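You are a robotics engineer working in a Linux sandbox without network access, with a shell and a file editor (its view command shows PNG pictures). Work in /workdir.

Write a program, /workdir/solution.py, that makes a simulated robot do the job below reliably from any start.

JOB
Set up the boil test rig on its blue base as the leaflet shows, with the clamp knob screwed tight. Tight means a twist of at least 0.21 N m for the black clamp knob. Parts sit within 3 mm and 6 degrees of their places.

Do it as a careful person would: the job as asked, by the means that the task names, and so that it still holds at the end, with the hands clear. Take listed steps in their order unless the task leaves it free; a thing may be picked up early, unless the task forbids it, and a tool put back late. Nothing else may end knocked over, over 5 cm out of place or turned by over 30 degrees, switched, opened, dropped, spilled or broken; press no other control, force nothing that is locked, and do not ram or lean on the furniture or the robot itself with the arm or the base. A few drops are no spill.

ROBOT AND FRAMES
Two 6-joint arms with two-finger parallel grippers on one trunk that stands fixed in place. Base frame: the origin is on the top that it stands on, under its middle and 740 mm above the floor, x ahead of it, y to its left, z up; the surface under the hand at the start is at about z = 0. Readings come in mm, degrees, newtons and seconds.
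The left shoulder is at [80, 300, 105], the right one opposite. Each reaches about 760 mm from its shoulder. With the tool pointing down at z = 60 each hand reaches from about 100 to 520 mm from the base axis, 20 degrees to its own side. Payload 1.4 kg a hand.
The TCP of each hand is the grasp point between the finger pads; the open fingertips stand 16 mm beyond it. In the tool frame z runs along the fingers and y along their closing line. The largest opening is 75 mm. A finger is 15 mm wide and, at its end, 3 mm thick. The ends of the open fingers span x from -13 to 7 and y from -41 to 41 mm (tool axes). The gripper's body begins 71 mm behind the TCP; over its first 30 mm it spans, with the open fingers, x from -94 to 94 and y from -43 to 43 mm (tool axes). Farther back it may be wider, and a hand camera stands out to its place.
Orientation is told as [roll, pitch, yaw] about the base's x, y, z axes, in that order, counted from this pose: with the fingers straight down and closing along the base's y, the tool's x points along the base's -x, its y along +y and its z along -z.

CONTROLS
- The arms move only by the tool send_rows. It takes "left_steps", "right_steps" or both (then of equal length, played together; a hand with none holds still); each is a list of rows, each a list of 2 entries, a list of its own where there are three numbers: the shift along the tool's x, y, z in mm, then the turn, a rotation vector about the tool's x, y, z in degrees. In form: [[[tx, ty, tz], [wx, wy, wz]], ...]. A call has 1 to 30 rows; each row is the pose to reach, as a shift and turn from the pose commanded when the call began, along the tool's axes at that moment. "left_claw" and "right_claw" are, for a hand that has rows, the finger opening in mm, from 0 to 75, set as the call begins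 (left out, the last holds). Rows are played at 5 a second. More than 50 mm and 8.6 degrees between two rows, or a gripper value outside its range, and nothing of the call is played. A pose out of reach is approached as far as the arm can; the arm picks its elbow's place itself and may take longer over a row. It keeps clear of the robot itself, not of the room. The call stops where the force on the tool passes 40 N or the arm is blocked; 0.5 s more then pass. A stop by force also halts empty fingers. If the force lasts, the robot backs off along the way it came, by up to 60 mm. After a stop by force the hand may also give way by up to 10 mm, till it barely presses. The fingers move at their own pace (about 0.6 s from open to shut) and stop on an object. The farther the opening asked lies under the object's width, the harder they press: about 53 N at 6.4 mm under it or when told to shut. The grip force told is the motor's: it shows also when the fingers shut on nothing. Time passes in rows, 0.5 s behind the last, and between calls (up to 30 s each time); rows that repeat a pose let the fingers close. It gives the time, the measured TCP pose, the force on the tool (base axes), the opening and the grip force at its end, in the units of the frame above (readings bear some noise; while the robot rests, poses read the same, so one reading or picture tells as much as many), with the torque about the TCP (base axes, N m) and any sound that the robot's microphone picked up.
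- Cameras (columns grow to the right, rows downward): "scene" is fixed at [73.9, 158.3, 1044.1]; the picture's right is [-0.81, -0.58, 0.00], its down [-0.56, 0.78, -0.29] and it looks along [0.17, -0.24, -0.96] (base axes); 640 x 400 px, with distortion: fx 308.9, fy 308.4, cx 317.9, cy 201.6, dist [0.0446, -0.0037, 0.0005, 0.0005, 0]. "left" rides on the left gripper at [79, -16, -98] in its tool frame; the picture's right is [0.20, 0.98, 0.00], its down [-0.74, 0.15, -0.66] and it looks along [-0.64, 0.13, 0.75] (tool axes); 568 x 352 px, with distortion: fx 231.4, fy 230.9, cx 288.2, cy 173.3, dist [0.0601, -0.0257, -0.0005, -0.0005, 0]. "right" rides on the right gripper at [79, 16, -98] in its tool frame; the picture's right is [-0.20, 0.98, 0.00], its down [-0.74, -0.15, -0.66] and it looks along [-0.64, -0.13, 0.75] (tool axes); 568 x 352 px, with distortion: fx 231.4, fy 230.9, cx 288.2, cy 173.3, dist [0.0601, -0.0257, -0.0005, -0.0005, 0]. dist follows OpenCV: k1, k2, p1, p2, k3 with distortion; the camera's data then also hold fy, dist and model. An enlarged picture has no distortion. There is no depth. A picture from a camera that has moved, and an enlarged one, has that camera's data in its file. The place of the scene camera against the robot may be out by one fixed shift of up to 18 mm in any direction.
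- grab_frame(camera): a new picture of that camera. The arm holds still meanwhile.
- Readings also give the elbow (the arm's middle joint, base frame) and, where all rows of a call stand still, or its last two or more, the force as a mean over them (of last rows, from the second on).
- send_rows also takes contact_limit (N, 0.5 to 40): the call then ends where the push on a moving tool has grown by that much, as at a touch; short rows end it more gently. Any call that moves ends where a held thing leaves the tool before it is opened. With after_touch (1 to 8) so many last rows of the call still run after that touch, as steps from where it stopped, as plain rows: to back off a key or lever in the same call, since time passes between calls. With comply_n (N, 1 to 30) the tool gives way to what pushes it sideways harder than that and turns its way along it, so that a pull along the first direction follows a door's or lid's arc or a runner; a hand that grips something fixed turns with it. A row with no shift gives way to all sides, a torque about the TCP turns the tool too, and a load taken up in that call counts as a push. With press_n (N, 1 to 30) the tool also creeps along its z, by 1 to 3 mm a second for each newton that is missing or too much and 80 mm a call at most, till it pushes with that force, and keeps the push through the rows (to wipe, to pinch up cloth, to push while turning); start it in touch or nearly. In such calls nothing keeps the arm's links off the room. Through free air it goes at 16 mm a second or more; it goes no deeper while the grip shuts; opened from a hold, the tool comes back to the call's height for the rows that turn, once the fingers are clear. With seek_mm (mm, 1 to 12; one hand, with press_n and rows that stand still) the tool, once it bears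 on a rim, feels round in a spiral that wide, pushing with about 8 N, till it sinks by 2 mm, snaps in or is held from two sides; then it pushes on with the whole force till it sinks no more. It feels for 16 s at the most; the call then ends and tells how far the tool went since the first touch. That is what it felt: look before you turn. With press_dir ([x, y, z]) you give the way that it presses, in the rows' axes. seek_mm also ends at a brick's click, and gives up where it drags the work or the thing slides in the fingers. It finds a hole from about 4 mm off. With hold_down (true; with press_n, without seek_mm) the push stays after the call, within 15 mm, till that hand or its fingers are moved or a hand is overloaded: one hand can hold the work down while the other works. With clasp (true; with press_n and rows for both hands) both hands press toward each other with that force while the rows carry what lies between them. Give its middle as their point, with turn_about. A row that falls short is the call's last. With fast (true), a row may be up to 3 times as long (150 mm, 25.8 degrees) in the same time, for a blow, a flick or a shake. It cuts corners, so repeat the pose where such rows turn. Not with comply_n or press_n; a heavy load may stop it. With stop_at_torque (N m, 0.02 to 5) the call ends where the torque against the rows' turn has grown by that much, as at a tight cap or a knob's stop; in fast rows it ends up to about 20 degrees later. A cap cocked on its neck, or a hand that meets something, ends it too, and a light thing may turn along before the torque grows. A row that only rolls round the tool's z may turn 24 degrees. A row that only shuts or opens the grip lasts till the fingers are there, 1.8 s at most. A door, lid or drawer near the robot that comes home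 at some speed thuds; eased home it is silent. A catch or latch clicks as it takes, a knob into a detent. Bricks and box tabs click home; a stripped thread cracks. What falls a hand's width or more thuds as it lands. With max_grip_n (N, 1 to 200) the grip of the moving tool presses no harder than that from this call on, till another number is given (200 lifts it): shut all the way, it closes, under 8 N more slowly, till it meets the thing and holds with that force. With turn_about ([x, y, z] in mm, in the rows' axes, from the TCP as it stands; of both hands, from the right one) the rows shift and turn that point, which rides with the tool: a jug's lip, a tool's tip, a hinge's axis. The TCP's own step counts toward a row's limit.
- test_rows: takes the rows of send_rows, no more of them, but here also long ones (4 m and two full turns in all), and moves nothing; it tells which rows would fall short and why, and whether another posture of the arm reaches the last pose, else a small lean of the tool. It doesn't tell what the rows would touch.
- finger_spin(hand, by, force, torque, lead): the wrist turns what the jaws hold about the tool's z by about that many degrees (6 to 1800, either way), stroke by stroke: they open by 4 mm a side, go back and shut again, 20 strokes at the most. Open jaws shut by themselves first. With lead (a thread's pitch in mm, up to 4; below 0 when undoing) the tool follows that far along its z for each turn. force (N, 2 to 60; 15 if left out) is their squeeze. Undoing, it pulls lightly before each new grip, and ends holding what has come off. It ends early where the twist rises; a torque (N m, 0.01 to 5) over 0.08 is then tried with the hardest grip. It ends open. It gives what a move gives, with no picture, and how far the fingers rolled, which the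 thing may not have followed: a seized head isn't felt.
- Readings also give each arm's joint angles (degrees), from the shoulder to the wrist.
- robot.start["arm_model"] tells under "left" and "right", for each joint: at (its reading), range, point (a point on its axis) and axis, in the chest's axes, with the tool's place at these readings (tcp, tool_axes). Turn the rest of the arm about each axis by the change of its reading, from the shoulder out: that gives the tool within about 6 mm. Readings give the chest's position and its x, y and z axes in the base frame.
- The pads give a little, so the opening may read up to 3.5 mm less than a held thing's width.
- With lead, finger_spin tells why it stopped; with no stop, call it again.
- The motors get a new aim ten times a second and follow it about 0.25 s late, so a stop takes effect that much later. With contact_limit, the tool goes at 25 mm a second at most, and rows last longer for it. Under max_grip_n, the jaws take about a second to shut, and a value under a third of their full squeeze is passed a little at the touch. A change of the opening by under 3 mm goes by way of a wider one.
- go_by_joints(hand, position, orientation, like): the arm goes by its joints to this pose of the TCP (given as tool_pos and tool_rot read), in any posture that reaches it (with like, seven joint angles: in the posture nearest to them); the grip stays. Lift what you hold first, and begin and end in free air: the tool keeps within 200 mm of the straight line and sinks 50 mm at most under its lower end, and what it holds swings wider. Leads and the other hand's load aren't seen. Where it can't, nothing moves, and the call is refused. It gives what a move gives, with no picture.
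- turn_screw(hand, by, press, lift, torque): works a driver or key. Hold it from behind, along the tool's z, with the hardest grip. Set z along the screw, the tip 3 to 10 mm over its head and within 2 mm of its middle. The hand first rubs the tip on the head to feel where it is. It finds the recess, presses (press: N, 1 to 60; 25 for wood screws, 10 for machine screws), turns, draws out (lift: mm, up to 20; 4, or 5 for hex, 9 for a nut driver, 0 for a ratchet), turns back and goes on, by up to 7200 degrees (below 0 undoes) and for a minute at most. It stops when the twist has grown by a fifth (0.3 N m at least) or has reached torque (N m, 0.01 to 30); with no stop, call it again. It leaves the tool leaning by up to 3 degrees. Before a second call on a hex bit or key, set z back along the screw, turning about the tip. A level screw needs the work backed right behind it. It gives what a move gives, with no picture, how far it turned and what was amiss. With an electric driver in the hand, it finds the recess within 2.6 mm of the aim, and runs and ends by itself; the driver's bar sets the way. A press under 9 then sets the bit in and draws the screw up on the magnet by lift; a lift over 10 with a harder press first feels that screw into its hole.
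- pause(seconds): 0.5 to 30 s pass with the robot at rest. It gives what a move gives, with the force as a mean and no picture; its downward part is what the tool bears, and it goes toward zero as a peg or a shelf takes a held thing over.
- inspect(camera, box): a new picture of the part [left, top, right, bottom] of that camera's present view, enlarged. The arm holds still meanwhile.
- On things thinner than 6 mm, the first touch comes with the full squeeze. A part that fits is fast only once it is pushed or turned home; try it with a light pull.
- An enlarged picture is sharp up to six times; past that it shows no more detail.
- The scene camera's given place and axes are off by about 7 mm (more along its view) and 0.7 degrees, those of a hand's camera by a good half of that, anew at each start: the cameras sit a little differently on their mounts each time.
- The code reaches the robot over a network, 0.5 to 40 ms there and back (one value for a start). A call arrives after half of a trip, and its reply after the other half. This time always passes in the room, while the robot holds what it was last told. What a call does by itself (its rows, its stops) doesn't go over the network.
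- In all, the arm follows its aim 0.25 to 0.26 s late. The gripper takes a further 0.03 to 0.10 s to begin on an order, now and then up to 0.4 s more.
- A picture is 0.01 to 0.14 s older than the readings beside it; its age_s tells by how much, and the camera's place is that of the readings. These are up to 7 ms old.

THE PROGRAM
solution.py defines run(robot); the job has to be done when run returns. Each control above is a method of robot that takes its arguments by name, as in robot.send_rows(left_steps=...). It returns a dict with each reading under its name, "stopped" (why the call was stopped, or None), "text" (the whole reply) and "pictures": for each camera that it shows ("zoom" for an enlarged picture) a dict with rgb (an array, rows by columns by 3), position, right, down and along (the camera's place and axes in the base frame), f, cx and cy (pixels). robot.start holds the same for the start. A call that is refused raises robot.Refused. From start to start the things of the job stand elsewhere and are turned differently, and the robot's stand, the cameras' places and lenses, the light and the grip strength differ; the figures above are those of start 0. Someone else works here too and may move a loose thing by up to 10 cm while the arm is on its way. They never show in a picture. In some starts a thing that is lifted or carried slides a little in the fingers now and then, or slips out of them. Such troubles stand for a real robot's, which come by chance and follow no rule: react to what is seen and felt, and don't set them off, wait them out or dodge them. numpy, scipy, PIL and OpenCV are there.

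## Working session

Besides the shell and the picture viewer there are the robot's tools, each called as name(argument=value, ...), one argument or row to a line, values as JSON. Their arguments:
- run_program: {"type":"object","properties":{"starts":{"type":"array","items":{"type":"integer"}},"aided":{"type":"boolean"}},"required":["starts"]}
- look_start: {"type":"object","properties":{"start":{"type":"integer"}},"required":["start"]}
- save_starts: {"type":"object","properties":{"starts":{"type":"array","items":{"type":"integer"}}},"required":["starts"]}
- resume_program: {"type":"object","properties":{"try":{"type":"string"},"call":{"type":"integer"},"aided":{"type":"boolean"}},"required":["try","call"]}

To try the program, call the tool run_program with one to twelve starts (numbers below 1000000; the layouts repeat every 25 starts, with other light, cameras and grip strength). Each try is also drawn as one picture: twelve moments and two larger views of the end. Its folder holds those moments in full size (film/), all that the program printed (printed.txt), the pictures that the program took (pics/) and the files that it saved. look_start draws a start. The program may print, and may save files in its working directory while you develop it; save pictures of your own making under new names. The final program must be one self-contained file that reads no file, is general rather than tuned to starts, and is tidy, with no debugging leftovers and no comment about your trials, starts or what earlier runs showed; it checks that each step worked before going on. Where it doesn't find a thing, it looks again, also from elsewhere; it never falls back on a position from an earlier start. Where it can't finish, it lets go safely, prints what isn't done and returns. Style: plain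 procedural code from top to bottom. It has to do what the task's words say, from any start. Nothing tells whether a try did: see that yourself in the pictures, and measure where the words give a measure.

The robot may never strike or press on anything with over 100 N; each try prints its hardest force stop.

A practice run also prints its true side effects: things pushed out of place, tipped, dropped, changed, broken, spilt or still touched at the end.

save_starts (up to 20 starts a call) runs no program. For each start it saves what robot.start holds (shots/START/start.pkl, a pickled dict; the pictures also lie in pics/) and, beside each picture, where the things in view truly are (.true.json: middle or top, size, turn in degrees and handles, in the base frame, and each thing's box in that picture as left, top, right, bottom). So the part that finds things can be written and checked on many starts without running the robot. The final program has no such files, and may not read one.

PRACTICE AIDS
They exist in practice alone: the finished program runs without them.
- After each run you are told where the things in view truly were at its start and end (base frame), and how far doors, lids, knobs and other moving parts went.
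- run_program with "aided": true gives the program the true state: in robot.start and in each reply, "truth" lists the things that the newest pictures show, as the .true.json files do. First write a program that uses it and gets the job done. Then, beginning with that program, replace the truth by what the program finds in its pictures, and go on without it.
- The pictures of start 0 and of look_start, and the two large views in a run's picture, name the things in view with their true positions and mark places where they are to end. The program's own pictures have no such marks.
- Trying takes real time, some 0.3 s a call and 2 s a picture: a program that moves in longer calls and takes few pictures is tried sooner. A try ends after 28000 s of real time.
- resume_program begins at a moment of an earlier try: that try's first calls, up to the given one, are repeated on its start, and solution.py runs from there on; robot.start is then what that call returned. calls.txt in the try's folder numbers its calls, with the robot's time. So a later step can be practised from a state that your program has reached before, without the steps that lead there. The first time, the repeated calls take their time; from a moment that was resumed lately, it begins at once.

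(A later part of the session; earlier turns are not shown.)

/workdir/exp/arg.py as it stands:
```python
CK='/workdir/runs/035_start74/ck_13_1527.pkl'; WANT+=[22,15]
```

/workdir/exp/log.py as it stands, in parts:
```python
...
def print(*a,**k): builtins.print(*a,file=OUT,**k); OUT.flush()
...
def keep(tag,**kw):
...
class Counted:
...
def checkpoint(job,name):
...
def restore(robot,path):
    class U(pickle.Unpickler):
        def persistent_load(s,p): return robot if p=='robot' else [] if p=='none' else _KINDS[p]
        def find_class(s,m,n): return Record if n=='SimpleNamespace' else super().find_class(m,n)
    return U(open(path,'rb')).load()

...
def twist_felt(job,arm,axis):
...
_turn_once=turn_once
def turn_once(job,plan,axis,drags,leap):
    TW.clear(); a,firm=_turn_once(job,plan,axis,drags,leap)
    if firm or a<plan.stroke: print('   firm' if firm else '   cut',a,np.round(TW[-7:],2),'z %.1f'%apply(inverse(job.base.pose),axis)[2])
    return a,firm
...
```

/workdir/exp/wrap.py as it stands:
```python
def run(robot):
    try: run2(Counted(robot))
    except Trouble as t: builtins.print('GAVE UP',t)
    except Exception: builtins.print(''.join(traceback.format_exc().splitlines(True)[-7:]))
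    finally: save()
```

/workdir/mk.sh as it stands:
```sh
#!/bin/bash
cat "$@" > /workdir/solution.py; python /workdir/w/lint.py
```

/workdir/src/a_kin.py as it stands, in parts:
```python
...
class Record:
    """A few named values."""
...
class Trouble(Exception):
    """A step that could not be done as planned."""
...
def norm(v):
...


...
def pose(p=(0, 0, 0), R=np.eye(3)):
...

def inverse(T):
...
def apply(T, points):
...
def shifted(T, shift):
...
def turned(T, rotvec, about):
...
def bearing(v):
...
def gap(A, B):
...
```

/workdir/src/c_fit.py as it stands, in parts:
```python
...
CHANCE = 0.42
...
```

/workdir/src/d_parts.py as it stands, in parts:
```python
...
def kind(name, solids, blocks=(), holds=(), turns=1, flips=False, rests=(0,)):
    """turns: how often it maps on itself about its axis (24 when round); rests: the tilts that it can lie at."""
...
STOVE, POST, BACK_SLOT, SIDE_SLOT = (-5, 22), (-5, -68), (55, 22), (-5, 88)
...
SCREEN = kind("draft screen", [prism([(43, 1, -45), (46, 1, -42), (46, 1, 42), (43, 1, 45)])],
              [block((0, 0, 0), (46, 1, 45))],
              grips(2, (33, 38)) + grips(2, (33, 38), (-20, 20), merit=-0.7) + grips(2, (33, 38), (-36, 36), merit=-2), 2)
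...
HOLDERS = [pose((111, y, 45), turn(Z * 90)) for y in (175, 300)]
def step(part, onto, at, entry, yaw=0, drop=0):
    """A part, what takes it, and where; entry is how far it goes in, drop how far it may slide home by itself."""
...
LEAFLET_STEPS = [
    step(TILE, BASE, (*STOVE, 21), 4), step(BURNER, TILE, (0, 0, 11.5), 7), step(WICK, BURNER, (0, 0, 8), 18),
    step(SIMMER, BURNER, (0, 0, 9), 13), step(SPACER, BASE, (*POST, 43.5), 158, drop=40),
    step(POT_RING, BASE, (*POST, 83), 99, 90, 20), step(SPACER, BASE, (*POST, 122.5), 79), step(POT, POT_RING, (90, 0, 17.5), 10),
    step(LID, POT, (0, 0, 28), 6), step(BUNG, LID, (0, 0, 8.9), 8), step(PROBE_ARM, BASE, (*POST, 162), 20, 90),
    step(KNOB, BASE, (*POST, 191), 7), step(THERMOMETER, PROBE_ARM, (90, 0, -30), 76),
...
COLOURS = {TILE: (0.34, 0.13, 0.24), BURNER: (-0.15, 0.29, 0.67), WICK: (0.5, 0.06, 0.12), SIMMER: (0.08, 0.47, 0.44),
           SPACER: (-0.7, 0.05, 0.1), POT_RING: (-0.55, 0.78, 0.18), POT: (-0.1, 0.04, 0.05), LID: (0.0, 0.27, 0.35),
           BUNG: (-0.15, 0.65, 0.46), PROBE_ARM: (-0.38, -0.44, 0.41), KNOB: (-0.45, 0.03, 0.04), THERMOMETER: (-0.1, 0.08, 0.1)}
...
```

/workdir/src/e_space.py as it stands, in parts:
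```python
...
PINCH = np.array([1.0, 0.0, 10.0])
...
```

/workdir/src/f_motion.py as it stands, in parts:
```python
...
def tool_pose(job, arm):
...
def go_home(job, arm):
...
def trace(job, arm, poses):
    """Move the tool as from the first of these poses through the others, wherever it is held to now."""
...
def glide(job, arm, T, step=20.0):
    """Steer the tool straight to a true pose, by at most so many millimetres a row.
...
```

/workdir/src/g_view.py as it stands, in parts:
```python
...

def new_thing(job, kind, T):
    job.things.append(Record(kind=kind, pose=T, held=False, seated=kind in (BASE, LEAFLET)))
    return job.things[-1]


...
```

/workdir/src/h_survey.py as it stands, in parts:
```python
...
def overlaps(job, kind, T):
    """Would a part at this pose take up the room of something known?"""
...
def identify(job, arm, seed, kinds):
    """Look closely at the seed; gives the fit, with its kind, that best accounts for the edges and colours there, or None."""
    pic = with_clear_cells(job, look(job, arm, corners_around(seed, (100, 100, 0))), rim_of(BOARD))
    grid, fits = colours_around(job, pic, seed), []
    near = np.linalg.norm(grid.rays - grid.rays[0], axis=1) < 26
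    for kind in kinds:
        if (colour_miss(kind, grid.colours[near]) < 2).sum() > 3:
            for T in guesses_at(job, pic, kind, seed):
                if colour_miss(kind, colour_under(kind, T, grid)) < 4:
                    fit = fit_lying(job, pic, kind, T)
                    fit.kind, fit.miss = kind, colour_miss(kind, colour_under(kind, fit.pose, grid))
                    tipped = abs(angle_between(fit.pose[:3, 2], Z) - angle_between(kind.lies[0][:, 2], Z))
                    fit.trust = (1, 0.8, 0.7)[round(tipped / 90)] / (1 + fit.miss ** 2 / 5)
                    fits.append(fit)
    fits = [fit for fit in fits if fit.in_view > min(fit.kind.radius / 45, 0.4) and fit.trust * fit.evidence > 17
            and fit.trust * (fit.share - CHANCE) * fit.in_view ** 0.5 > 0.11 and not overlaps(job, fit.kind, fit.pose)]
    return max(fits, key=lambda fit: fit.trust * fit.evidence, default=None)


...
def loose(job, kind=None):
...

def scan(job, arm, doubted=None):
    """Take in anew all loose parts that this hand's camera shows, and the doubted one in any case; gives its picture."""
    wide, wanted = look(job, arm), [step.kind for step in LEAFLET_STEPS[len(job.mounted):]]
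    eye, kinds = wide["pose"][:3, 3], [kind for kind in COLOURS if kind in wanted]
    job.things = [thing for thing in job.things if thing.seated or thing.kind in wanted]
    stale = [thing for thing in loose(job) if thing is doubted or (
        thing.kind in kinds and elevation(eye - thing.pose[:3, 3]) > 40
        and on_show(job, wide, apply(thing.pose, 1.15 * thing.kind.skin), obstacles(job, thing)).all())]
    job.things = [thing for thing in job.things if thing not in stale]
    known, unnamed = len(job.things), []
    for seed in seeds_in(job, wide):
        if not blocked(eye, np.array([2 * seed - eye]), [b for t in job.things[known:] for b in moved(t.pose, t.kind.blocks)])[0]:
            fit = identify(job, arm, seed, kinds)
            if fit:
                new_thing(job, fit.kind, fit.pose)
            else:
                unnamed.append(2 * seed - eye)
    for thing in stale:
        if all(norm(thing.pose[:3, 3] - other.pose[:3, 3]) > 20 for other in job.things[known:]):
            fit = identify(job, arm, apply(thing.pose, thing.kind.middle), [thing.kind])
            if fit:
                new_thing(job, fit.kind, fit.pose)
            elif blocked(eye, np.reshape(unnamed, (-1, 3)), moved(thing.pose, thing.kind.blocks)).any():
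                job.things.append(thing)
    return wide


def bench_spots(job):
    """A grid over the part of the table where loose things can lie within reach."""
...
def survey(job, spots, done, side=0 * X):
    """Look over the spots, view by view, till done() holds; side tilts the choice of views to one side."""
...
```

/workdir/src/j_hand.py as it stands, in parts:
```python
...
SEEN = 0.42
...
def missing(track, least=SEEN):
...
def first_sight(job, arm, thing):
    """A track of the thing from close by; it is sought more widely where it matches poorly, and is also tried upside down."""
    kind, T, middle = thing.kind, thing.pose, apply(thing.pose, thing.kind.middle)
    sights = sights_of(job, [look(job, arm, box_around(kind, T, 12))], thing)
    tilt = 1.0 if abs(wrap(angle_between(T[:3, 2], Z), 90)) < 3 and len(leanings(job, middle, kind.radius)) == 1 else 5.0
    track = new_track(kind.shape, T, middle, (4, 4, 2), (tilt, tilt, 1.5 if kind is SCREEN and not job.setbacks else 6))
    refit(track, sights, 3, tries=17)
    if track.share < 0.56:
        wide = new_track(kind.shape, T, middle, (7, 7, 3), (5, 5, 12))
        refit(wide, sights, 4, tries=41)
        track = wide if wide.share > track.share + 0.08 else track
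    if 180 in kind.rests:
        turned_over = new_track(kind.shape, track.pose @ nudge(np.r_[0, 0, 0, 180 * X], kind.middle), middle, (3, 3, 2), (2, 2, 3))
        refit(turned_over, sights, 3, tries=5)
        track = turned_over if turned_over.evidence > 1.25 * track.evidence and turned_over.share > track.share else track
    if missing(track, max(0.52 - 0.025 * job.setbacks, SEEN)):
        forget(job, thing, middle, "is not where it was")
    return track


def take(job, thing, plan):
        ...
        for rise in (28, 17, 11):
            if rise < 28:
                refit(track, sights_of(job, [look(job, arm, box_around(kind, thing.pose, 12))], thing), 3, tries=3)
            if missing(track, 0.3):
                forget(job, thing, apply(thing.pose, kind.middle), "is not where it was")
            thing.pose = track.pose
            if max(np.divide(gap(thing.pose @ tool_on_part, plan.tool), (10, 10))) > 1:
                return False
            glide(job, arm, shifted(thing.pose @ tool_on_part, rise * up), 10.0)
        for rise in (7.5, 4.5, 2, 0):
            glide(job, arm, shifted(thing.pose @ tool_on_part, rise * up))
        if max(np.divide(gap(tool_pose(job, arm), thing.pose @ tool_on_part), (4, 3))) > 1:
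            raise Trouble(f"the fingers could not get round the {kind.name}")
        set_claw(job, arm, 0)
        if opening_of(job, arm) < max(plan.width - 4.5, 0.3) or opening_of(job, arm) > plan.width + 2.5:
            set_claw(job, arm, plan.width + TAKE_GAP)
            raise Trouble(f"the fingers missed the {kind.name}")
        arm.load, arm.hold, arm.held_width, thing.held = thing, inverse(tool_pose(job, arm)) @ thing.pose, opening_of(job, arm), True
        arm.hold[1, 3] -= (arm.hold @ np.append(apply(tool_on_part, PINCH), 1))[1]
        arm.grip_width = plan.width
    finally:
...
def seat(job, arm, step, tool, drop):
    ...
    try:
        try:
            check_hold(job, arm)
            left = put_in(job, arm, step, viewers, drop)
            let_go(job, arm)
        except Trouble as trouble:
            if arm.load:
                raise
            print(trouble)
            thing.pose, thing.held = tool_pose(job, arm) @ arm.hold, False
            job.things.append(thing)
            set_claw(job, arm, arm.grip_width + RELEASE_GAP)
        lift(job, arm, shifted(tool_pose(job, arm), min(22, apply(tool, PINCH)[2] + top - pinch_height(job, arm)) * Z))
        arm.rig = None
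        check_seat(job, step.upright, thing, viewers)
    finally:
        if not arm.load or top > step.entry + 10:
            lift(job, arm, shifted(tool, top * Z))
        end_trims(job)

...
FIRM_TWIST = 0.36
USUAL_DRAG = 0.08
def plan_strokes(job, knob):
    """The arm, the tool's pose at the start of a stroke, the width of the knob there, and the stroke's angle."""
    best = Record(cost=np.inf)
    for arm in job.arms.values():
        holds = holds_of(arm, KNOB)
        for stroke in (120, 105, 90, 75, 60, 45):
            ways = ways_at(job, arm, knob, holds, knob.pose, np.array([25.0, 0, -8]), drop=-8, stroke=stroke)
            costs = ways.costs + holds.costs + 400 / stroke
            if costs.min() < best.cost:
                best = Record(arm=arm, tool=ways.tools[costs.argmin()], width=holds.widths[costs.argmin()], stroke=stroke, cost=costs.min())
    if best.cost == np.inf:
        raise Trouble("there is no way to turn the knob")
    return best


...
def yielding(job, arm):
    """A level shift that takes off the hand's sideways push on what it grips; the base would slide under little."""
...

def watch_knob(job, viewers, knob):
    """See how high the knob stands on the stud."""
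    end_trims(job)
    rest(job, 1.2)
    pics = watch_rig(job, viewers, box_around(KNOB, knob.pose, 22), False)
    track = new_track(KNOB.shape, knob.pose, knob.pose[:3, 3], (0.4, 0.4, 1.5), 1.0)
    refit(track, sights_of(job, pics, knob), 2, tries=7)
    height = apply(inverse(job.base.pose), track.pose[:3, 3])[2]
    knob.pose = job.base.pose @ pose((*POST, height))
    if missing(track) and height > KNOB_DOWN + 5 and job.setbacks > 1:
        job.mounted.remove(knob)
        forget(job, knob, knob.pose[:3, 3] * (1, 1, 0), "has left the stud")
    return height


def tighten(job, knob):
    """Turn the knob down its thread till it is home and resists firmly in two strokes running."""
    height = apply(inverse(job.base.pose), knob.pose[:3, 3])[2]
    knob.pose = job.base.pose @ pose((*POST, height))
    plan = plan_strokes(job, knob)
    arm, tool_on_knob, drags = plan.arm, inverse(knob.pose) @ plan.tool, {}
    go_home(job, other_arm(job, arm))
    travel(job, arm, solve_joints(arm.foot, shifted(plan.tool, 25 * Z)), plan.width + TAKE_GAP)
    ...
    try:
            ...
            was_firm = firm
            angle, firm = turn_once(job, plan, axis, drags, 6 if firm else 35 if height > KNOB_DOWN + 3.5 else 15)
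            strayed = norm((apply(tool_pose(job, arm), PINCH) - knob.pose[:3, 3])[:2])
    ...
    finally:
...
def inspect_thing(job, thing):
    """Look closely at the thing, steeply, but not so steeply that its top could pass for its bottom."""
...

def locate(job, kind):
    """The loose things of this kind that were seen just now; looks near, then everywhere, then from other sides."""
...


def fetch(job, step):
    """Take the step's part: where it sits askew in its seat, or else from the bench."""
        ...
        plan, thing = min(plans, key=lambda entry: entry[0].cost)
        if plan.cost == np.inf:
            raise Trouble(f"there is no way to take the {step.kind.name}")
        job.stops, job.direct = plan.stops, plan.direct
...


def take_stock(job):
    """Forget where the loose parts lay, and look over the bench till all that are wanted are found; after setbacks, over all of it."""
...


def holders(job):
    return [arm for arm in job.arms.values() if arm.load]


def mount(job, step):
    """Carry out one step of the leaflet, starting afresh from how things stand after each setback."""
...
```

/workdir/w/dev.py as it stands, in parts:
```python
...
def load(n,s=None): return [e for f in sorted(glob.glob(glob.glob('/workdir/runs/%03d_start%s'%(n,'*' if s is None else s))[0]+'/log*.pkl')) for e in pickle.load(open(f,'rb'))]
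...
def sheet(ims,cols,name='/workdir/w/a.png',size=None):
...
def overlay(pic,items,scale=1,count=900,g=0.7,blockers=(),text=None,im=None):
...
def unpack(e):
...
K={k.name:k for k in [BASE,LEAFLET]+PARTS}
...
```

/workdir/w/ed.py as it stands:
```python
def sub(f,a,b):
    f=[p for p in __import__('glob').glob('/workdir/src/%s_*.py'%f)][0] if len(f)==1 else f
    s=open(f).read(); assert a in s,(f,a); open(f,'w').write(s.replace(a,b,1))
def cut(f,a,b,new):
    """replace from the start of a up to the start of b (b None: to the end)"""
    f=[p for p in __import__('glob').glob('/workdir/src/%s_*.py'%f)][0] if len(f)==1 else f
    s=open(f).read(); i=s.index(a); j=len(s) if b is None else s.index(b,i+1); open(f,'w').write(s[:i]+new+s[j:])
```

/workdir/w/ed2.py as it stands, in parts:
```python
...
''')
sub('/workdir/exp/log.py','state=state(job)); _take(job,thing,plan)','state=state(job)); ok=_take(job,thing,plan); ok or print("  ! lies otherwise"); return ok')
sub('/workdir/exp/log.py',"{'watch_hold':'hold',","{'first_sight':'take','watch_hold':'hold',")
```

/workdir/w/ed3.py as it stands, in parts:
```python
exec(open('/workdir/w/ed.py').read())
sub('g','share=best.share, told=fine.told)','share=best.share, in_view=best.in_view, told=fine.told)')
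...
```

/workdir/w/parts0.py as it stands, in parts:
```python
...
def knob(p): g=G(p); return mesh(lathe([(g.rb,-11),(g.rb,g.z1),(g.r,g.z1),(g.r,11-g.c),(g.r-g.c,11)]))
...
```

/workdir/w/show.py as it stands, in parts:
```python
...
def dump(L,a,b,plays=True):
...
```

View /workdir/w/a.png

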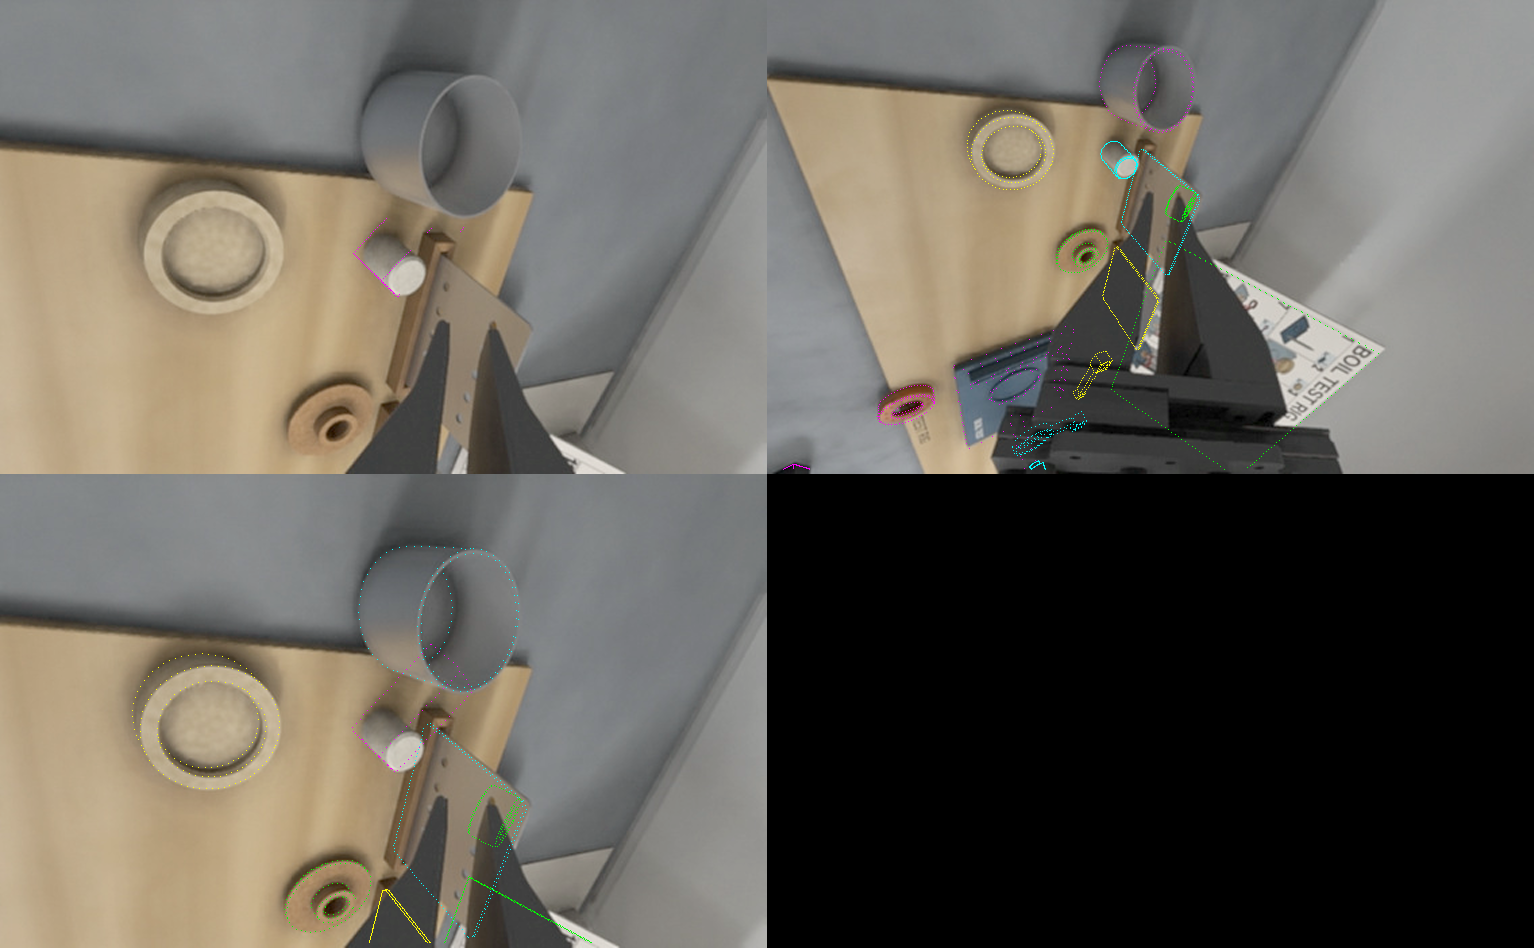

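```bash
cd /workdir/w; cat > ed4.py <<'EOF'
exec(open('/workdir/w/ed.py').read())
sub('h','''    return max(fits, key=lambda fit: fit.trust * fit.evidence, default=None)''','''    return max(fits, key=lambda fit: fit.trust * fit.evidence * (1.5 if lacking(job, fit.kind) else 1), default=None)''')
sub('h','''def scan(job''','''def lacking(job, kind):
    """Are more of this kind wanted than are known to lie about?"""
    return len(loose(job, kind)) < [step.kind for step in LEAFLET_STEPS[len(job.mounted):]].count(kind)


def scan(job''')
cut('j','def locate(','def fetch(','''def take_stock(job, side=0 * X):
    """Forget where the loose parts lay, and look over the bench till none is lacking; after setbacks, over all of it."""
    job.things = [thing for thing in job.things if thing.seated or thing.held or thing.kind is SCREEN]
    survey(job, bench_spots(job), lambda: not job.setbacks and not any(lacking(job, kind) for kind in COLOURS), side)


def locate(job, kind):
    """The loose things of this kind that were seen just now; looks near, then everywhere, then from other sides."""
    if kind is SCREEN:
        return loose(job, kind) or [new_thing(job, SCREEN, job.bench @ T) for T in HOLDERS]
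    for side in (0 * X, 0 * X, Y, -Y, X):
        for thing in loose(job, kind):
            job.last_place = apply(thing.pose, kind.middle)
            inspect_thing(job, thing)
            found = [t for t in loose(job, kind) if norm(t.pose[:3, 3] - job.last_place) < 140]
            if found:
                job.last_place = None
                return found
        if job.last_place is None:
            take_stock(job, side)
        else:
            spots, place, job.last_place = bench_spots(job), job.last_place, None
            survey(job, spots[np.linalg.norm(spots - place, axis=1) < 200], lambda: not lacking(job, kind), side)
    job.setbacks += 4
    raise Trouble(f"the {kind.name} was not found")


''')
s=open('/workdir/src/j_hand.py').read(); i=s.rindex('def take_stock(job):'); j=s.index('def holders(')
open('/workdir/src/j_hand.py','w').write(s[:i]+s[j:])
sub('j','''            print(trouble)
            if job.setbacks % 6''','''            print(trouble)
            if job.setbacks > 17:
                break
            if job.setbacks % 6''')
EOF
python ed4.py; cat > v65.py <<'EOF'
exec(open('show.py').read().split("\nif __name__")[0])
L=load(int(sys.argv[1]),int(sys.argv[2])); last=None
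for i,e in enumerate(L):
    if 'state' in e:
        T=e['state']['things'][0][1] if e['state']['things'] else None
        if T is not None and (last is None or max(gap(T,last))>0.8): print(i,round(e['state']['time']),e.get('by',e.get('kind')),T[:2,3].round(1),round(bearing(T[:3,0]),1)); last=T
    if e['tag']=='said': print('   ',i,e['time'],e['text'][:200])
EOF
python v65.py 37 114 | tail -22
```

```text
    2493 5064.2 
    2597 5175.4 
    2693 5269.9 
    2694 5274.2 left hand out of reach, approached as far as the arm can: row 19 (row 19: the arm would meet the other arm; short by 8.0 mm and 7.0 degrees)
    2697 5279.6 
    2724 5319.9 
    2783 5355.1 
2785 5361 scan [ 314.3 -120.1] 0.1
    2970 5530.6 heard: thud | stopped in row 20 (right hand): the held thing left the tool; the commanded pose is now the measured one
    3062 5610.6 
    3119 5695.3 stopped in row 7 (left hand): the held thing left the tool; the commanded pose is now the measured one
    3129 5714.2 
    3303 5860.0 
3346 5913 watch_rig [ 315.2 -119.4] -0.2
3382 5949 watch_rig [ 315.2 -118.6] -0.6
3436 6004 watch_rig [ 314.2 -118.7] -1.2
3490 6059 watch_rig [ 313.1 -118.9] -1.8
3526 6096 watch_rig [ 312.4 -119.6] -2.2
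3570 6136 watch_rig [ 311.8 -120.2] -2.6
3700 6246 watch_rig [ 311. -120.] -2.9
    3908 6449.1 
3980 6487 draft screen [ 310.  -120.7] -3.0
```

```bash
cd /workdir; ls runs/037_start114 | head -50 | tr '\n' ' '; ls runs/037_start114/film; python -c "
from PIL import Image
im=Image.open('runs/037_start114/film.png'); print(im.size)"
```

```text
calls.txt ck_0_108.pkl ck_10_3429.pkl ck_11_3558.pkl ck_12_4020.pkl ck_13_4092.pkl ck_14_4149.pkl ck_1_188.pkl ck_2_249.pkl ck_3_2884.pkl ck_4_2947.pkl ck_5_3024.pkl ck_6_3133.pkl ck_7_3209.pkl ck_8_3271.pkl ck_9_3331.pkl film film.png log_000.pkl log_001.pkl log_002.pkl log_003.pkl log_004.pkl log_005.pkl log_006.pkl log_007.pkl log_008.pkl log_009.pkl log_010.pkl log_011.pkl log_012.pkl log_013.pkl log_014.pkl log_015.pkl log_016.pkl log_017.pkl log_018.pkl log_019.pkl log_020.pkl out.txt pics printed.txt solution.py 00_0s.png
01_99s.png
02_278s.png
03_681s.png
04_1037s.png
05_1584s.png
06_2420s.png
07_2983s.png
08_3675s.png
09_4525s.png
10_5568s.png
11_6613s.png
(1280, 1000)
```

View /workdir/runs/037_start114/film.png

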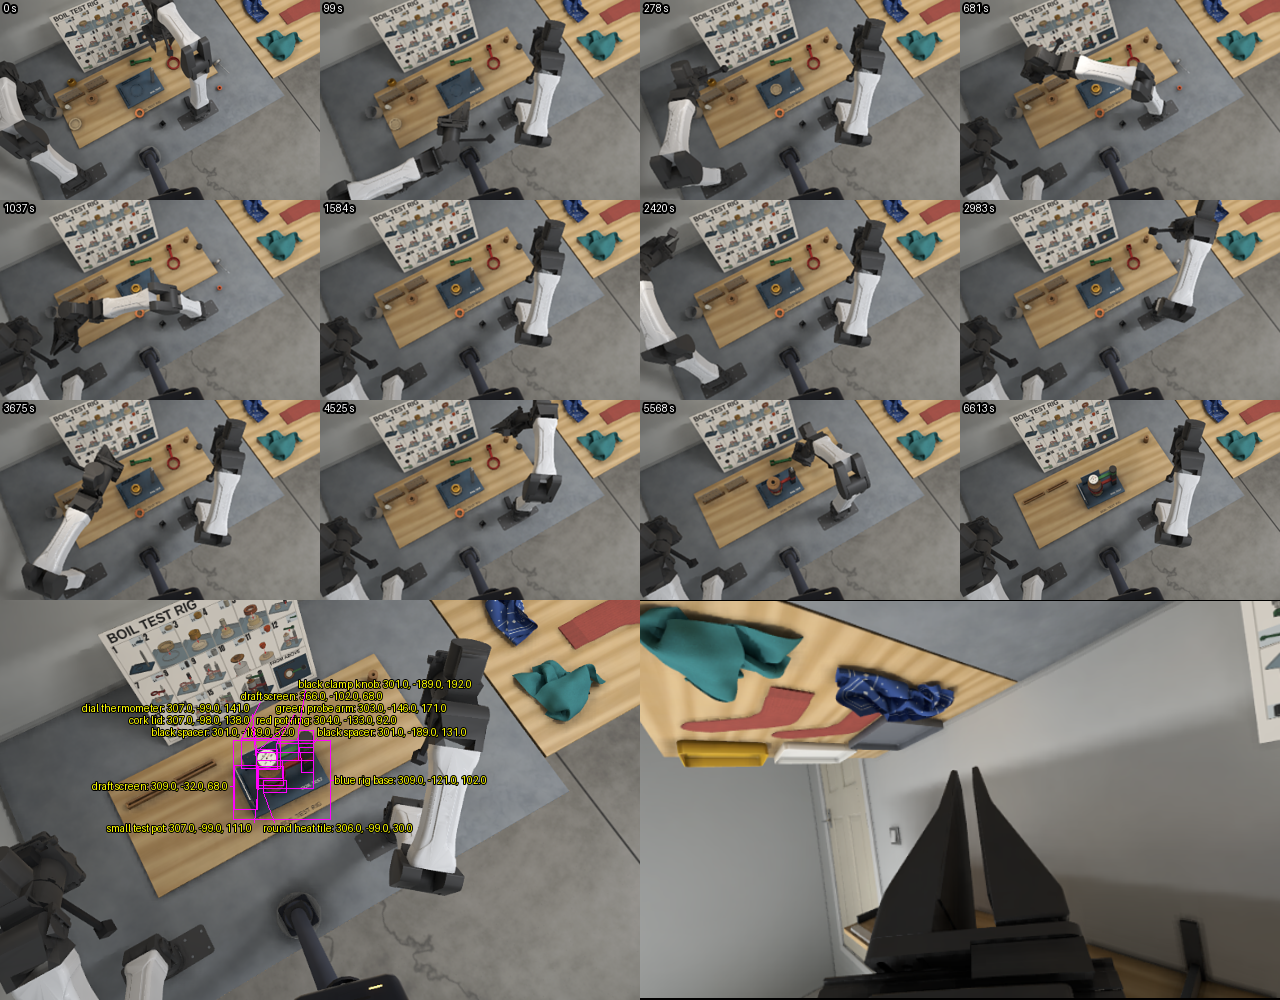

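```bash
cd /workdir/w; cat > v66.py <<'EOF'
exec(open('show.py').read().split("\nif __name__")[0])
def strokes(run,s,verbose=0):
    L=load(run,s); out=[]; cur=None
    for i,e in enumerate(L):
        if e['tag']=='play' and 'tighten' in e['by']:
            h=e['hand']; r=e['reading']; F=np.array(r[h+'_wrist_force']); p=apply(e['tool'],PINCH)
            if e['by'][0]=='set_claw' and e['args'][0]==0: cur=[(F,p,e['tool'],prev)]; out.append(cur)
            elif 'turn_once' in e['by']: cur.append((F,p,e['tool']))
            prev=(F,p)
    B=[e['state']['things'][0][1] for e in L if 'state' in e and e['state']['things']]
    print(run,s,h,len(out),'base moved',gap(B[-1]@pose((*POST,0)),B[len(B)//2]@pose((*POST,0))),'max|F|',np.median([max(norm(x[0][:2]) for x in c) for c in out]).round(1),'wander',np.median([max(norm((x[1]-c[0][3][1])[:2]) for x in c) for c in out]).round(1))
    for c in out[2:2+verbose]:
        print('   open',c[0][3][0][:2],'|',' | '.join('%s d%s'%(x[0].round(1),(x[1]-c[0][3][1]).round(1)) for x in c))
for s in (114,): strokes(37,s,7)
for s in (100,102,103,109,110,111,116,117,121,123): strokes(37,s,1 if s in(100,) else 0)
EOF
python v66.py
```

```text
37 114 right 28 base moved (8.879227374383513, 3.123852034362822) max|F| 1.5 wander 0.8
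   open [ 1.1 -1.4] | [-2.  -0.9 -0.4] d[-1.  -0.3 -0.7]
   open [ 0.9 -1.2] | [ 0.4 -1.6  0.3] d[-1.8  0.8  0.1]
   open [-1.6  1. ] | [-0.9  1.2  0.5] d[-0.5  0.2  0.1]
   open [-1.1 -0.6] | [1.7 0.6 1.9] d[-1.7 -0.2 -0.3]
   open [ 0.2 -0.3] | [-2.4  0.5  0.1] d[-0.8  0.2 -0. ]
   open [-0.5  0.1] | [ 2.3 -0.5  1. ] d[ 0.1  0.  -0.4]
   open [-0.1 -0.7] | [ 0.5 -0.7 -0.4] d[-0.3  0.2 -0.2]
37 100 left 26 base moved (1.2691924062102502, 0.759692688137772) max|F| 2.6 wander 1.4
   open [0.  1.2] | [ 0.6 -4.   3.3] d[-0.5 -2.4  0.3]
37 102 right 23 base moved (1.652142028258019, 1.1249796607273232) max|F| 1.6 wander 1.2
37 103 left 23 base moved (1.4457540290548396, 0.7151652920808927) max|F| 1.8 wander 0.8
37 109 left 23 base moved (0.7959769317250003, 0.5072746875714009) max|F| 1.8 wander 0.6
37 110 right 23 base moved (2.3469807988179485, 0.6444840161762014) max|F| 1.3 wander 0.8
37 111 right 23 base moved (0.8464494409867741, 0.8364178965354215) max|F| 2.5 wander 1.2
37 116 right 23 base moved (0.7237018144601488, 0.2830703964354962) max|F| 1.4 wander 0.6
37 117 left 23 base moved (2.250512186365585, 0.3692006811554552) max|F| 1.7 wander 0.8
37 121 right 26 base moved (1.7743927504127999, 0.7043626661457344) max|F| 1.7 wander 1.1
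37 123 right 23 base moved (1.0375018165511793, 0.3893897692427514) max|F| 2.2 wander 1.0
```

```bash
cd /workdir/w; sed -i "s/if e\['tag'\]=='play' and 'tighten' in e\['by'\]:/if e['tag']=='play' and ('tighten' in e['by'] or 'turn_once' in e['by']):/; s/strokes(37,s,7)/strokes(37,s,6)/" v66.py; python v66.py | cut -c1-260
```

```text
37 114 right 28 base moved (8.879227374383513, 3.123852034362822) max|F| 4.7 wander 3.4
   open [ 1.1 -1.4] | [-2.  -0.9 -0.4] d[-1.  -0.3 -0.7] | [ 4.8  2.7 -2. ] d[ 0.2 -1.1 -0.1] | [ 1.9 -3.3 -3.3] d[ 1.1 -2.  -0.3] | [ 1.1 -2.8 -2.7] d[ 0.8 -3.6 -0.9]
   open [ 0.9 -1.2] | [ 0.4 -1.6  0.3] d[-1.8  0.8  0.1] | [ 5.1 -0.9 -0.9] d[ 0.  -0.1  0.1] | [ 2.1 -1.8  0.4] d[ 0.  -2.2 -0.5] | [ 1.2 -3.3 -0.7] d[ 0.5 -4.2 -0.2]
   open [-1.6  1. ] | [-0.9  1.2  0.5] d[-0.5  0.2  0.1] | [ 4.5  1.1 -2.1] d[ 1.9 -0.7  0.2] | [ 1.4 -3.6 -0.6] d[ 2.5 -2.7  0.3] | [ 1.9 -3.4 -1.2] d[ 2.  -5.8 -0.4]
   open [-1.1 -0.6] | [1.7 0.6 1.9] d[-1.7 -0.2 -0.3] | [ 2.8  0.  -0.6] d[-0.7 -0.4 -0.7] | [ 1.8 -3.  -3.5] d[-0.8 -1.5 -1.1] | [ 2.1 -5.4 -4.4] d[-1.  -3.2 -0.6]
   open [ 0.2 -0.3] | [-2.4  0.5  0.1] d[-0.8  0.2 -0. ] | [ 6.9  2.  -3. ] d[-0.1  0.6  0.8] | [ 0.6 -3.6 -1.6] d[ 1.1 -1.1 -0.3] | [ 3.4 -5.4 -4.6] d[ 1.  -3.2 -0. ]
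   open [-0.5  0.1] | [ 2.3 -0.5  1. ] d[ 0.1  0.  -0.4] | [ 2.  -2.2 -2.1] d[ 1.7 -0.3 -0. ] | [ 2.3 -4.  -3. ] d[ 1.5 -2.5 -0.6] | [ 2.1 -4.2 -4.2] d[ 1.4 -4.6 -0.6]
37 100 left 26 base moved (1.2691924062102502, 0.759692688137772) max|F| 4.0 wander 2.1
   open [0.  1.2] | [ 0.6 -4.   3.3] d[-0.5 -2.4  0.3] | [-1.8  1.   0.9] d[ 1.4 -1.4  0.4] | [-2.2 -0.7 -0.3] d[ 0.4 -1.6 -0.2] | [-3.5  3.6  0. ] d[-0.5 -1.9  0. ]
37 102 right 23 base moved (1.652142028258019, 1.1249796607273232) max|F| 3.9 wander 2.0
37 103 left 23 base moved (1.4457540290548396, 0.7151652920808927) max|F| 3.6 wander 2.3
37 109 left 23 base moved (0.7959769317250003, 0.5072746875714009) max|F| 3.1 wander 1.5
37 110 right 23 base moved (2.3469807988179485, 0.6444840161762014) max|F| 4.2 wander 3.5
37 111 right 23 base moved (0.8464494409867741, 0.8364178965354215) max|F| 3.3 wander 2.2
37 116 right 23 base moved (0.7237018144601488, 0.2830703964354962) max|F| 3.0 wander 1.5
37 117 left 23 base moved (2.250512186365585, 0.3692006811554552) max|F| 4.1 wander 2.4
37 121 right 26 base moved (1.7743927504127999, 0.7043626661457344) max|F| 3.4 wander 2.2
37 123 right 23 base moved (1.0375018165511793, 0.3893897692427514) max|F| 3.9 wander 3.2
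```

```bash
cd /workdir/w; cat > ed5.py <<'EOF'
exec(open('/workdir/w/ed.py').read())
cut('j','def turn_once(','def watch_knob(','''def turn_once(job, plan, axis, leap):
    """One clockwise stroke in leaps, and in small steps once the knob resists; gives the angle and whether it is firm.

    The plan keeps what earlier strokes met at each angle: the sideways shift that they had to give, and the twist
    of the arm's own friction; only the twist beyond that counts.
    """
    arm, angle, start, twists = plan.arm, 0, tool_pose(job, plan.arm), [0.0]
    while angle < plan.stroke:
        goal = min(angle + 4 if twists[-1] > 0.15 else (angle // leap + 1) * leap, plan.stroke)
        angles = [*np.linspace(angle, goal, 1 + math.ceil((goal - angle) / 6)), goal]
        poses = np.array([shifted(turned(start, -Z * a, axis), plan.sways[round(a)]) for a in angles])
        done = trace(job, arm, [poses[0], *shifted(poses[1:], yielding(job, arm))])
        plan.sways += np.outer((np.arange(plan.stroke + 1) - angle).clip(0, goal - angle) / 80, yielding(job, arm))
        angle, felt, before = goal, twist_felt(job, arm, axis), plan.drags.setdefault(round(goal / 15), [USUAL_DRAG] * 2)
        twists.append(felt - np.median(before))
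        before += [felt] if twists[-1] < 0.1 and leap > 10 else []
        if not done or np.mean(twists[-3:]) > FIRM_TWIST or min(twists[-7:]) > 0.7 * FIRM_TWIST:
            return angle, done
    return angle, False


''')
sub('j','''        raise Trouble("there is no way to turn the knob")
''','''        raise Trouble("there is no way to turn the knob")
    best.drags, best.sways = {}, np.zeros((best.stroke + 1, 3))
''')
sub('j','arm, tool_on_knob, drags = plan.arm, inverse(knob.pose) @ plan.tool, {}','arm, tool_on_knob = plan.arm, inverse(knob.pose) @ plan.tool')
sub('j','turn_once(job, plan, axis, drags, 6 if','turn_once(job, plan, axis, 6 if')
sub('/workdir/exp/log.py','def turn_once(job,plan,axis,drags,leap):','def turn_once(job,plan,axis,leap):')
sub('/workdir/exp/log.py',"_turn_once(job,plan,axis,drags,leap)","_turn_once(job,plan,axis,leap); keep('sway',sways=plan.sways[::15].copy())")
EOF
python ed5.py; for s in 121 116 117 110 100; do echo "== $s"; grep -A2 '  ! ' ../runs/037_start$s/out.txt | grep -v "wide trim\|^--" | cut -c1-210 | tail -7; done
```

```text
== 121
609 s spacer r 17.9    ! the fingers could not get round the spacer
644 s spacer r 22.1     left -0.5/0 2   seen 0.82 0.73 misfit 0.5 [ 0.5 -0.   1.1 -0.9 -0.3 -0.2]
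725 s pot l 0.0     left -0.9/0 2   seen 0.76 0.87 misfit 0.6 [ 0.8  0.6 -1.8  0.1  2.8]
== 116
1120 s strokes of 105 right cost 4.8
  ! the thermometer sits askew
1624 s thermometer r 3.4     left 0.1/0 2   seen 0.62 0.69 misfit 0.6 [-0.1  0.1  0.8  2.1  0. ]
1666 s draft screen l 3.0     left -1.5/0 2   seen 0.81 0.74 misfit 0.4 [ 0.8 -0.8 -0.3  1.4 -0.1  0.1]
1724 s draft screen r 3.4    ! the fingers could not get round the draft screen
1745 s draft screen r 4.6     left 0.2/0 2   seen 0.83 0.72 misfit 0.2 [-0.2 -0.3 -0.3 -0.   0.  -0.1]
cpu 211
== 117
293 s burner l 3.9     left -0.1/0 2   seen 0.73 1.00 misfit 0.8 [-1.5 -0.9  0.9 -0.5  0.5]
760 s pot l 35.3 regrip   ! the fingers missed the pot
812 s pot l 0.5     left -1.1/0 2   seen 0.69 0.92 misfit 0.6 [ 1.3 -1.1 -1.4  0.3  2.6]
882 s lid l 2.7     left -2.5/0 2   seen 0.69 1.00 misfit 0.8 [ 2.4 -1.4 -1.7  0.4  2.3]
1719 s draft screen l 3.3     held up at 8.5  ! the draft screen stopped 9 mm short of its seat
   left -0.3/0 2   seen 0.88 0.73 misfit 0.2 [-0.2  0.1 -0.2  0.5 -0.   0.2]
1810 s draft screen r 2.1     left -0.8/0 2   seen 0.81 0.74 misfit 0.2 [ 0.4  0.1  0.3 -0.   0.   0.4]
== 110
  ! the fingers could not get round the knob
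984 s knob l 0.9     left -2.1/0 2   seen 0.65 1.00 misfit 0.4 [ 0.6  0.6 -0.8  0.   1. ]
1046 s strokes of 105 right cost 4.5
  ! the thermometer sits askew
1577 s thermometer l 3.4     left -0.4/0 2   seen 0.69 0.68 misfit 0.7 [ 0.4  1.5  0.8  2.8 -0.6]
1620 s draft screen l 3.4     left -1.5/0 2   seen 0.73 0.78 misfit 0.3 [ 0.5 -0.4 -0.4  0.2 -0.1  0.3]
== 100
  ! the heat tile slipped out of the fingers
225 s heat tile l 3.0     left 0.0/0 2   seen 0.91 1.00 misfit 0.4 [-0.8 -0.3  0.1 -0.  -0.1]
294 s burner l 1.6     left -0.5/0 2   seen 0.87 0.86 misfit 0.2 [-0.1 -0.1  0.5  0.1  0.1]
1854 s draft screen r 1.9     held up at 8.8   held up at 7.0   held up at 7.4  ! the draft screen stopped 7 mm short of its seat
   left -0.5/0 2   seen 0.77 0.76 misfit 0.7 [-0.1  2.5  0.4 -3.4 -0.1  0. ]
cpu 247
```

```bash
cd /workdir/w; grep -h -B1 'sits askew' ../runs/037_start11[06]/out.txt | cut -c1-200; cat > v67.py <<'EOF'
exec(open('show.py').read().split("\nif __name__")[0])
ims=[]
for s,t0,t1 in ((121,609,644),(116,1724,1745),(117,760,812)):
    L=load(37,s); idx=[i for i,e in enumerate(L) if 'reading' in e and t0<=e['reading']['time']<=t1]
    tk=[i for i in range(idx[0],idx[-1]) if L[i]['tag']=='take'][:4]; print(s,[(i,round(L[i]['share'],2)) for i in tk])
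    pl=[i for i in idx if L[i]['tag']=='play' and 'take' in L[i]['by'][:3]][-6:]
    for i in pl: dump(L,i,i+1)
    for i in (tk[0],tk[-1]):
        e=L[i]; pic=unpack(L[e['n']]); ims.append(overlay(pic,[(K[e['kind']].shape,inverse(pic['pose'])@e['pose'])],0.9,count=300,text=f'{s} {i}'))
sheet(ims,3)
EOF
python v67.py | cut -c1-140
```

```text
1514 s thermometer r 8.0     left -0.0/0 2   seen 0.66 0.58 misfit 1.7 [ 2.3 -3.   0.1 -3.1 -1.3]
  ! the thermometer sits askew
--
1552 s thermometer l 2.4     left -1.4/0 2   seen 0.73 0.64 misfit 1.2 [-2.7 -0.1 -1.3  0.2  2.3]
  ! the thermometer sits askew
121 [(583, np.float64(0.79)), (586, np.float64(0.72)), (589, np.float64(0.68))]
587 629.4 follow/glide r 3 p [ 522.4 -254.2   29. ] F [-0.1, 0.6, 1.0] w 36.2 0.0  
590 631.6 follow/glide r 3 p [ 523.  -253.9   22.8] F [-0.4, 0.0, 1.6] w 36.2 0.2  
591 632.8 follow/glide r 3 p [ 524.  -253.3   18.3] F [-1.3, 0.0, 2.5] w 36.3 0.1  
592 633.9 follow/glide r 3 p [ 524.5 -254.1   16.5] F [0.7, -0.6, 9.4] w 36.6 0.0  
593 635.0 follow/glide r 3 p [ 524.4 -252.9   16.4] F [-1.0, -1.3, 13.8] w 36.0 0.0  
594 636.1 follow/glide r 3 p [ 523.9 -252.4   15.7] F [-2.9, -1.3, 22.1] w 36.5 0.1  
116 [(1762, np.float64(0.78)), (1765, np.float64(0.74)), (1768, np.float64(0.73))]
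1766 1736.4 follow/glide r 4 p [429.8 260.2 102.3] F [-2.9, -2.9, -0.2] w 14.4 0.0  
1769 1738.7 follow/glide r 3 p [427.4 258.8  91.6] F [2.9, 4.3, 0.9] w 14.4 0.1  
1770 1739.9 follow/glide r 3 p [427.2 258.7  92.9] F [4.5, 2.9, -0.4] w 14.4 0.0  
1771 1741.0 follow/glide r 3 p [428.7 258.7  91.8] F [1.0, 2.2, 2.0] w 14.4 0.0  
1772 1742.2 follow/glide r 3 p [426.5 259.6  88.5] F [1.5, 1.9, -0.2] w 14.4 0.1  
1773 1743.3 follow/glide r 3 p [429.7 260.7  91.6] F [-2.6, -3.2, -0.2] w 14.4 0.1  
117 [(728, 0.0), (729, np.float64(0.36)), (730, 0.0), (733, 0.0)]
738 796.5 follow/glide l 3 p [476.6 272.   41. ] F [-1.6, 0.9, 2.1] w 63.0 0.0  
739 797.6 follow/glide l 3 p [476.8 271.9  37.8] F [-2.3, 0.8, 3.2] w 63.2 0.1  
740 798.7 follow/glide l 3 p [476.3 272.1  33.6] F [-3.0, 0.0, 3.2] w 63.2 0.1  
741 799.9 follow/glide l 3 p [475.2 271.5  31.5] F [-0.7, 0.4, 2.5] w 63.1 0.1  
742 801.2 set_claw/take l 2 p [474.2 271.1  29.6] F [1.1, 0.0, 0.2] w 0.0 40.6  
743 802.5 set_claw/take l 2 p [474.2 271.1  29.6] F [-1.8, 0.4, -0.3] w 62.9 0.1  
```

View /workdir/w/a.png

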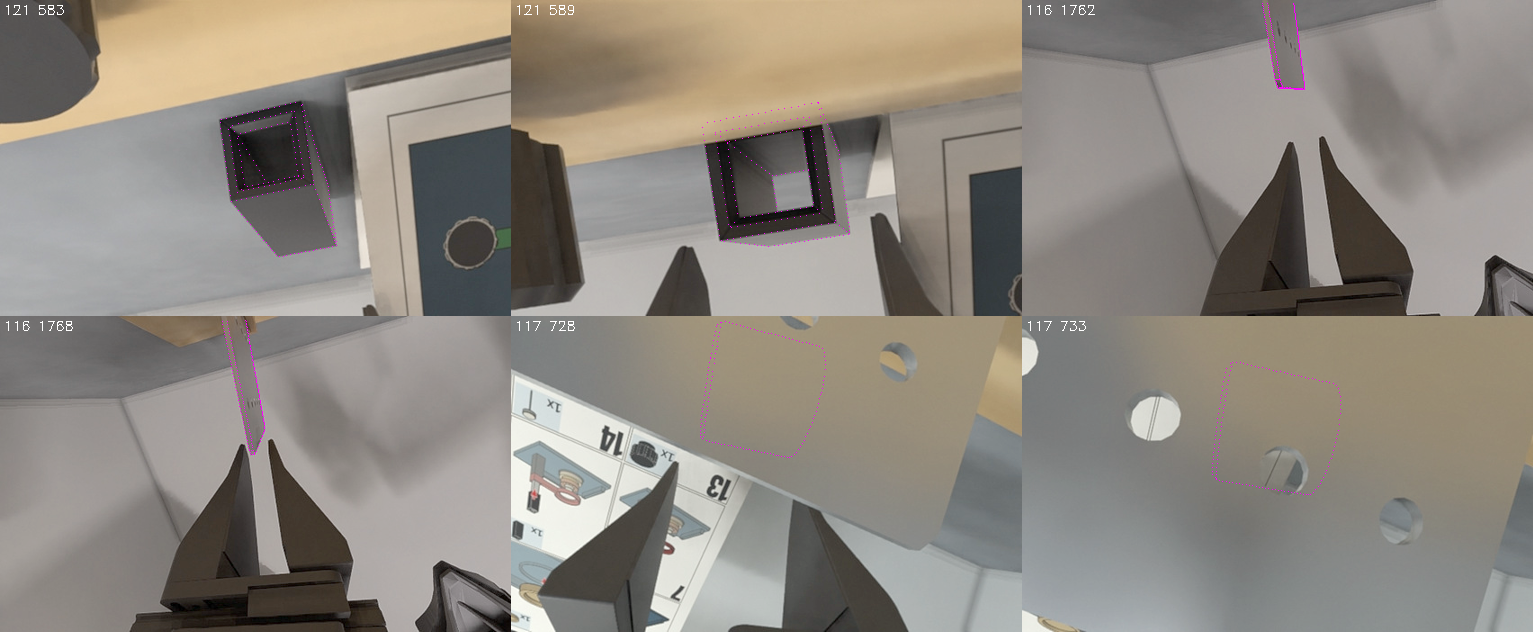

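```bash
cd /workdir/w; cat > ed6.py <<'EOF'
exec(open('/workdir/w/ed.py').read())
sub('j','''    if missing(track, max(0.52 - 0.025 * job.setbacks, SEEN)):
''','''    if track.share < max(0.52 - 0.025 * job.setbacks, SEEN) and (track.in_view > 0.3 or job.setbacks < 4):
''')
sub('j','''        for rise in (7.5, 4.5, 2, 0):
            glide(job, arm, shifted(thing.pose @ tool_on_part, rise * up))
''','''        for rise in (7.5, 4.5, 2, 0):
            if not job.stopped and norm(job.reading[arm.hand + "_wrist_force"]) < 11:
                glide(job, arm, shifted(thing.pose @ tool_on_part, rise * up))
''')
sub('j','''            glide(job, arm, shifted(thing.pose @ tool_on_part, rise * up), 10.0)
''','''            if not glide(job, arm, shifted(thing.pose @ tool_on_part, rise * up), 10.0):
                break
''')
sub('g','''def new_thing(job, kind, T):
    job.things.append(Record(kind=kind, pose=T, held=False,''','''def new_thing(job, kind, T, belief=0.0):
    job.things.append(Record(kind=kind, pose=T, belief=belief, held=False,''')
sub('h','''                    fits.append(fit)
    fits = [fit for fit in fits if fit.in_view > min(fit.kind.radius / 45, 0.4) and fit.trust * fit.evidence > 17
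            and fit.trust * (fit.share - CHANCE) * fit.in_view ** 0.5 > 0.11 and not overlaps(job, fit.kind, fit.pose)]''','''                    fit.belief = fit.trust * (fit.share - CHANCE) * fit.in_view ** 0.5
                    fits.append(fit)
    fits = [fit for fit in fits if fit.in_view > min(fit.kind.radius / 45, 0.4) and fit.trust * fit.evidence > 17
            and fit.belief > 0.11 and not overlaps(job, fit.kind, fit.pose)]''')
sub('h','new_thing(job, fit.kind, fit.pose)','new_thing(job, fit.kind, fit.pose, fit.belief)')
sub('h','new_thing(job, fit.kind, fit.pose)','new_thing(job, fit.kind, fit.pose, fit.belief)')
sub('j','''        for thing in loose(job, kind):
            job.last_place''','''        for thing in sorted(loose(job, kind), key=lambda thing: -thing.belief):
            job.last_place''')
sub('j','''        if plan.cost == np.inf:
            raise''','''        thing.belief = 0.0
        if plan.cost == np.inf:
            raise''')
sub('/workdir/exp/log.py',"    return U(open(path,'rb')).load()","    job=U(open(path,'rb')).load()\n    for t in job.things: t.__dict__.setdefault('belief',0)\n    return job")
EOF
python ed6.py; cd ..; cat > exp/e21.py <<'EOF'
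def run2(robot):
    job=restore(robot,CK); job.reading=robot.start; job.stopped=None
    for a in job.arms.values(): a.barred=[]; a.rig=None
    robot.calls=int(CK[:-4].split('_')[-1])
    for i in range(len(job.mounted),UPTO):
        checkpoint(job,i); mount(job,LEAFLET_STEPS[i])
    for a in job.arms.values(): go_home(job,a)
EOF
f=$(ls /workdir/runs/037_start110/ck_11_*); echo "CK='$f'; UPTO=12" > exp/arg.py; ./mk.sh src/[a-j]_*.py exp/log.py exp/wrap.py exp/e21.py exp/arg.py; cat exp/arg.py
```

```text
CK='/workdir/runs/037_start110/ck_11_865.pkl'; UPTO=12
```

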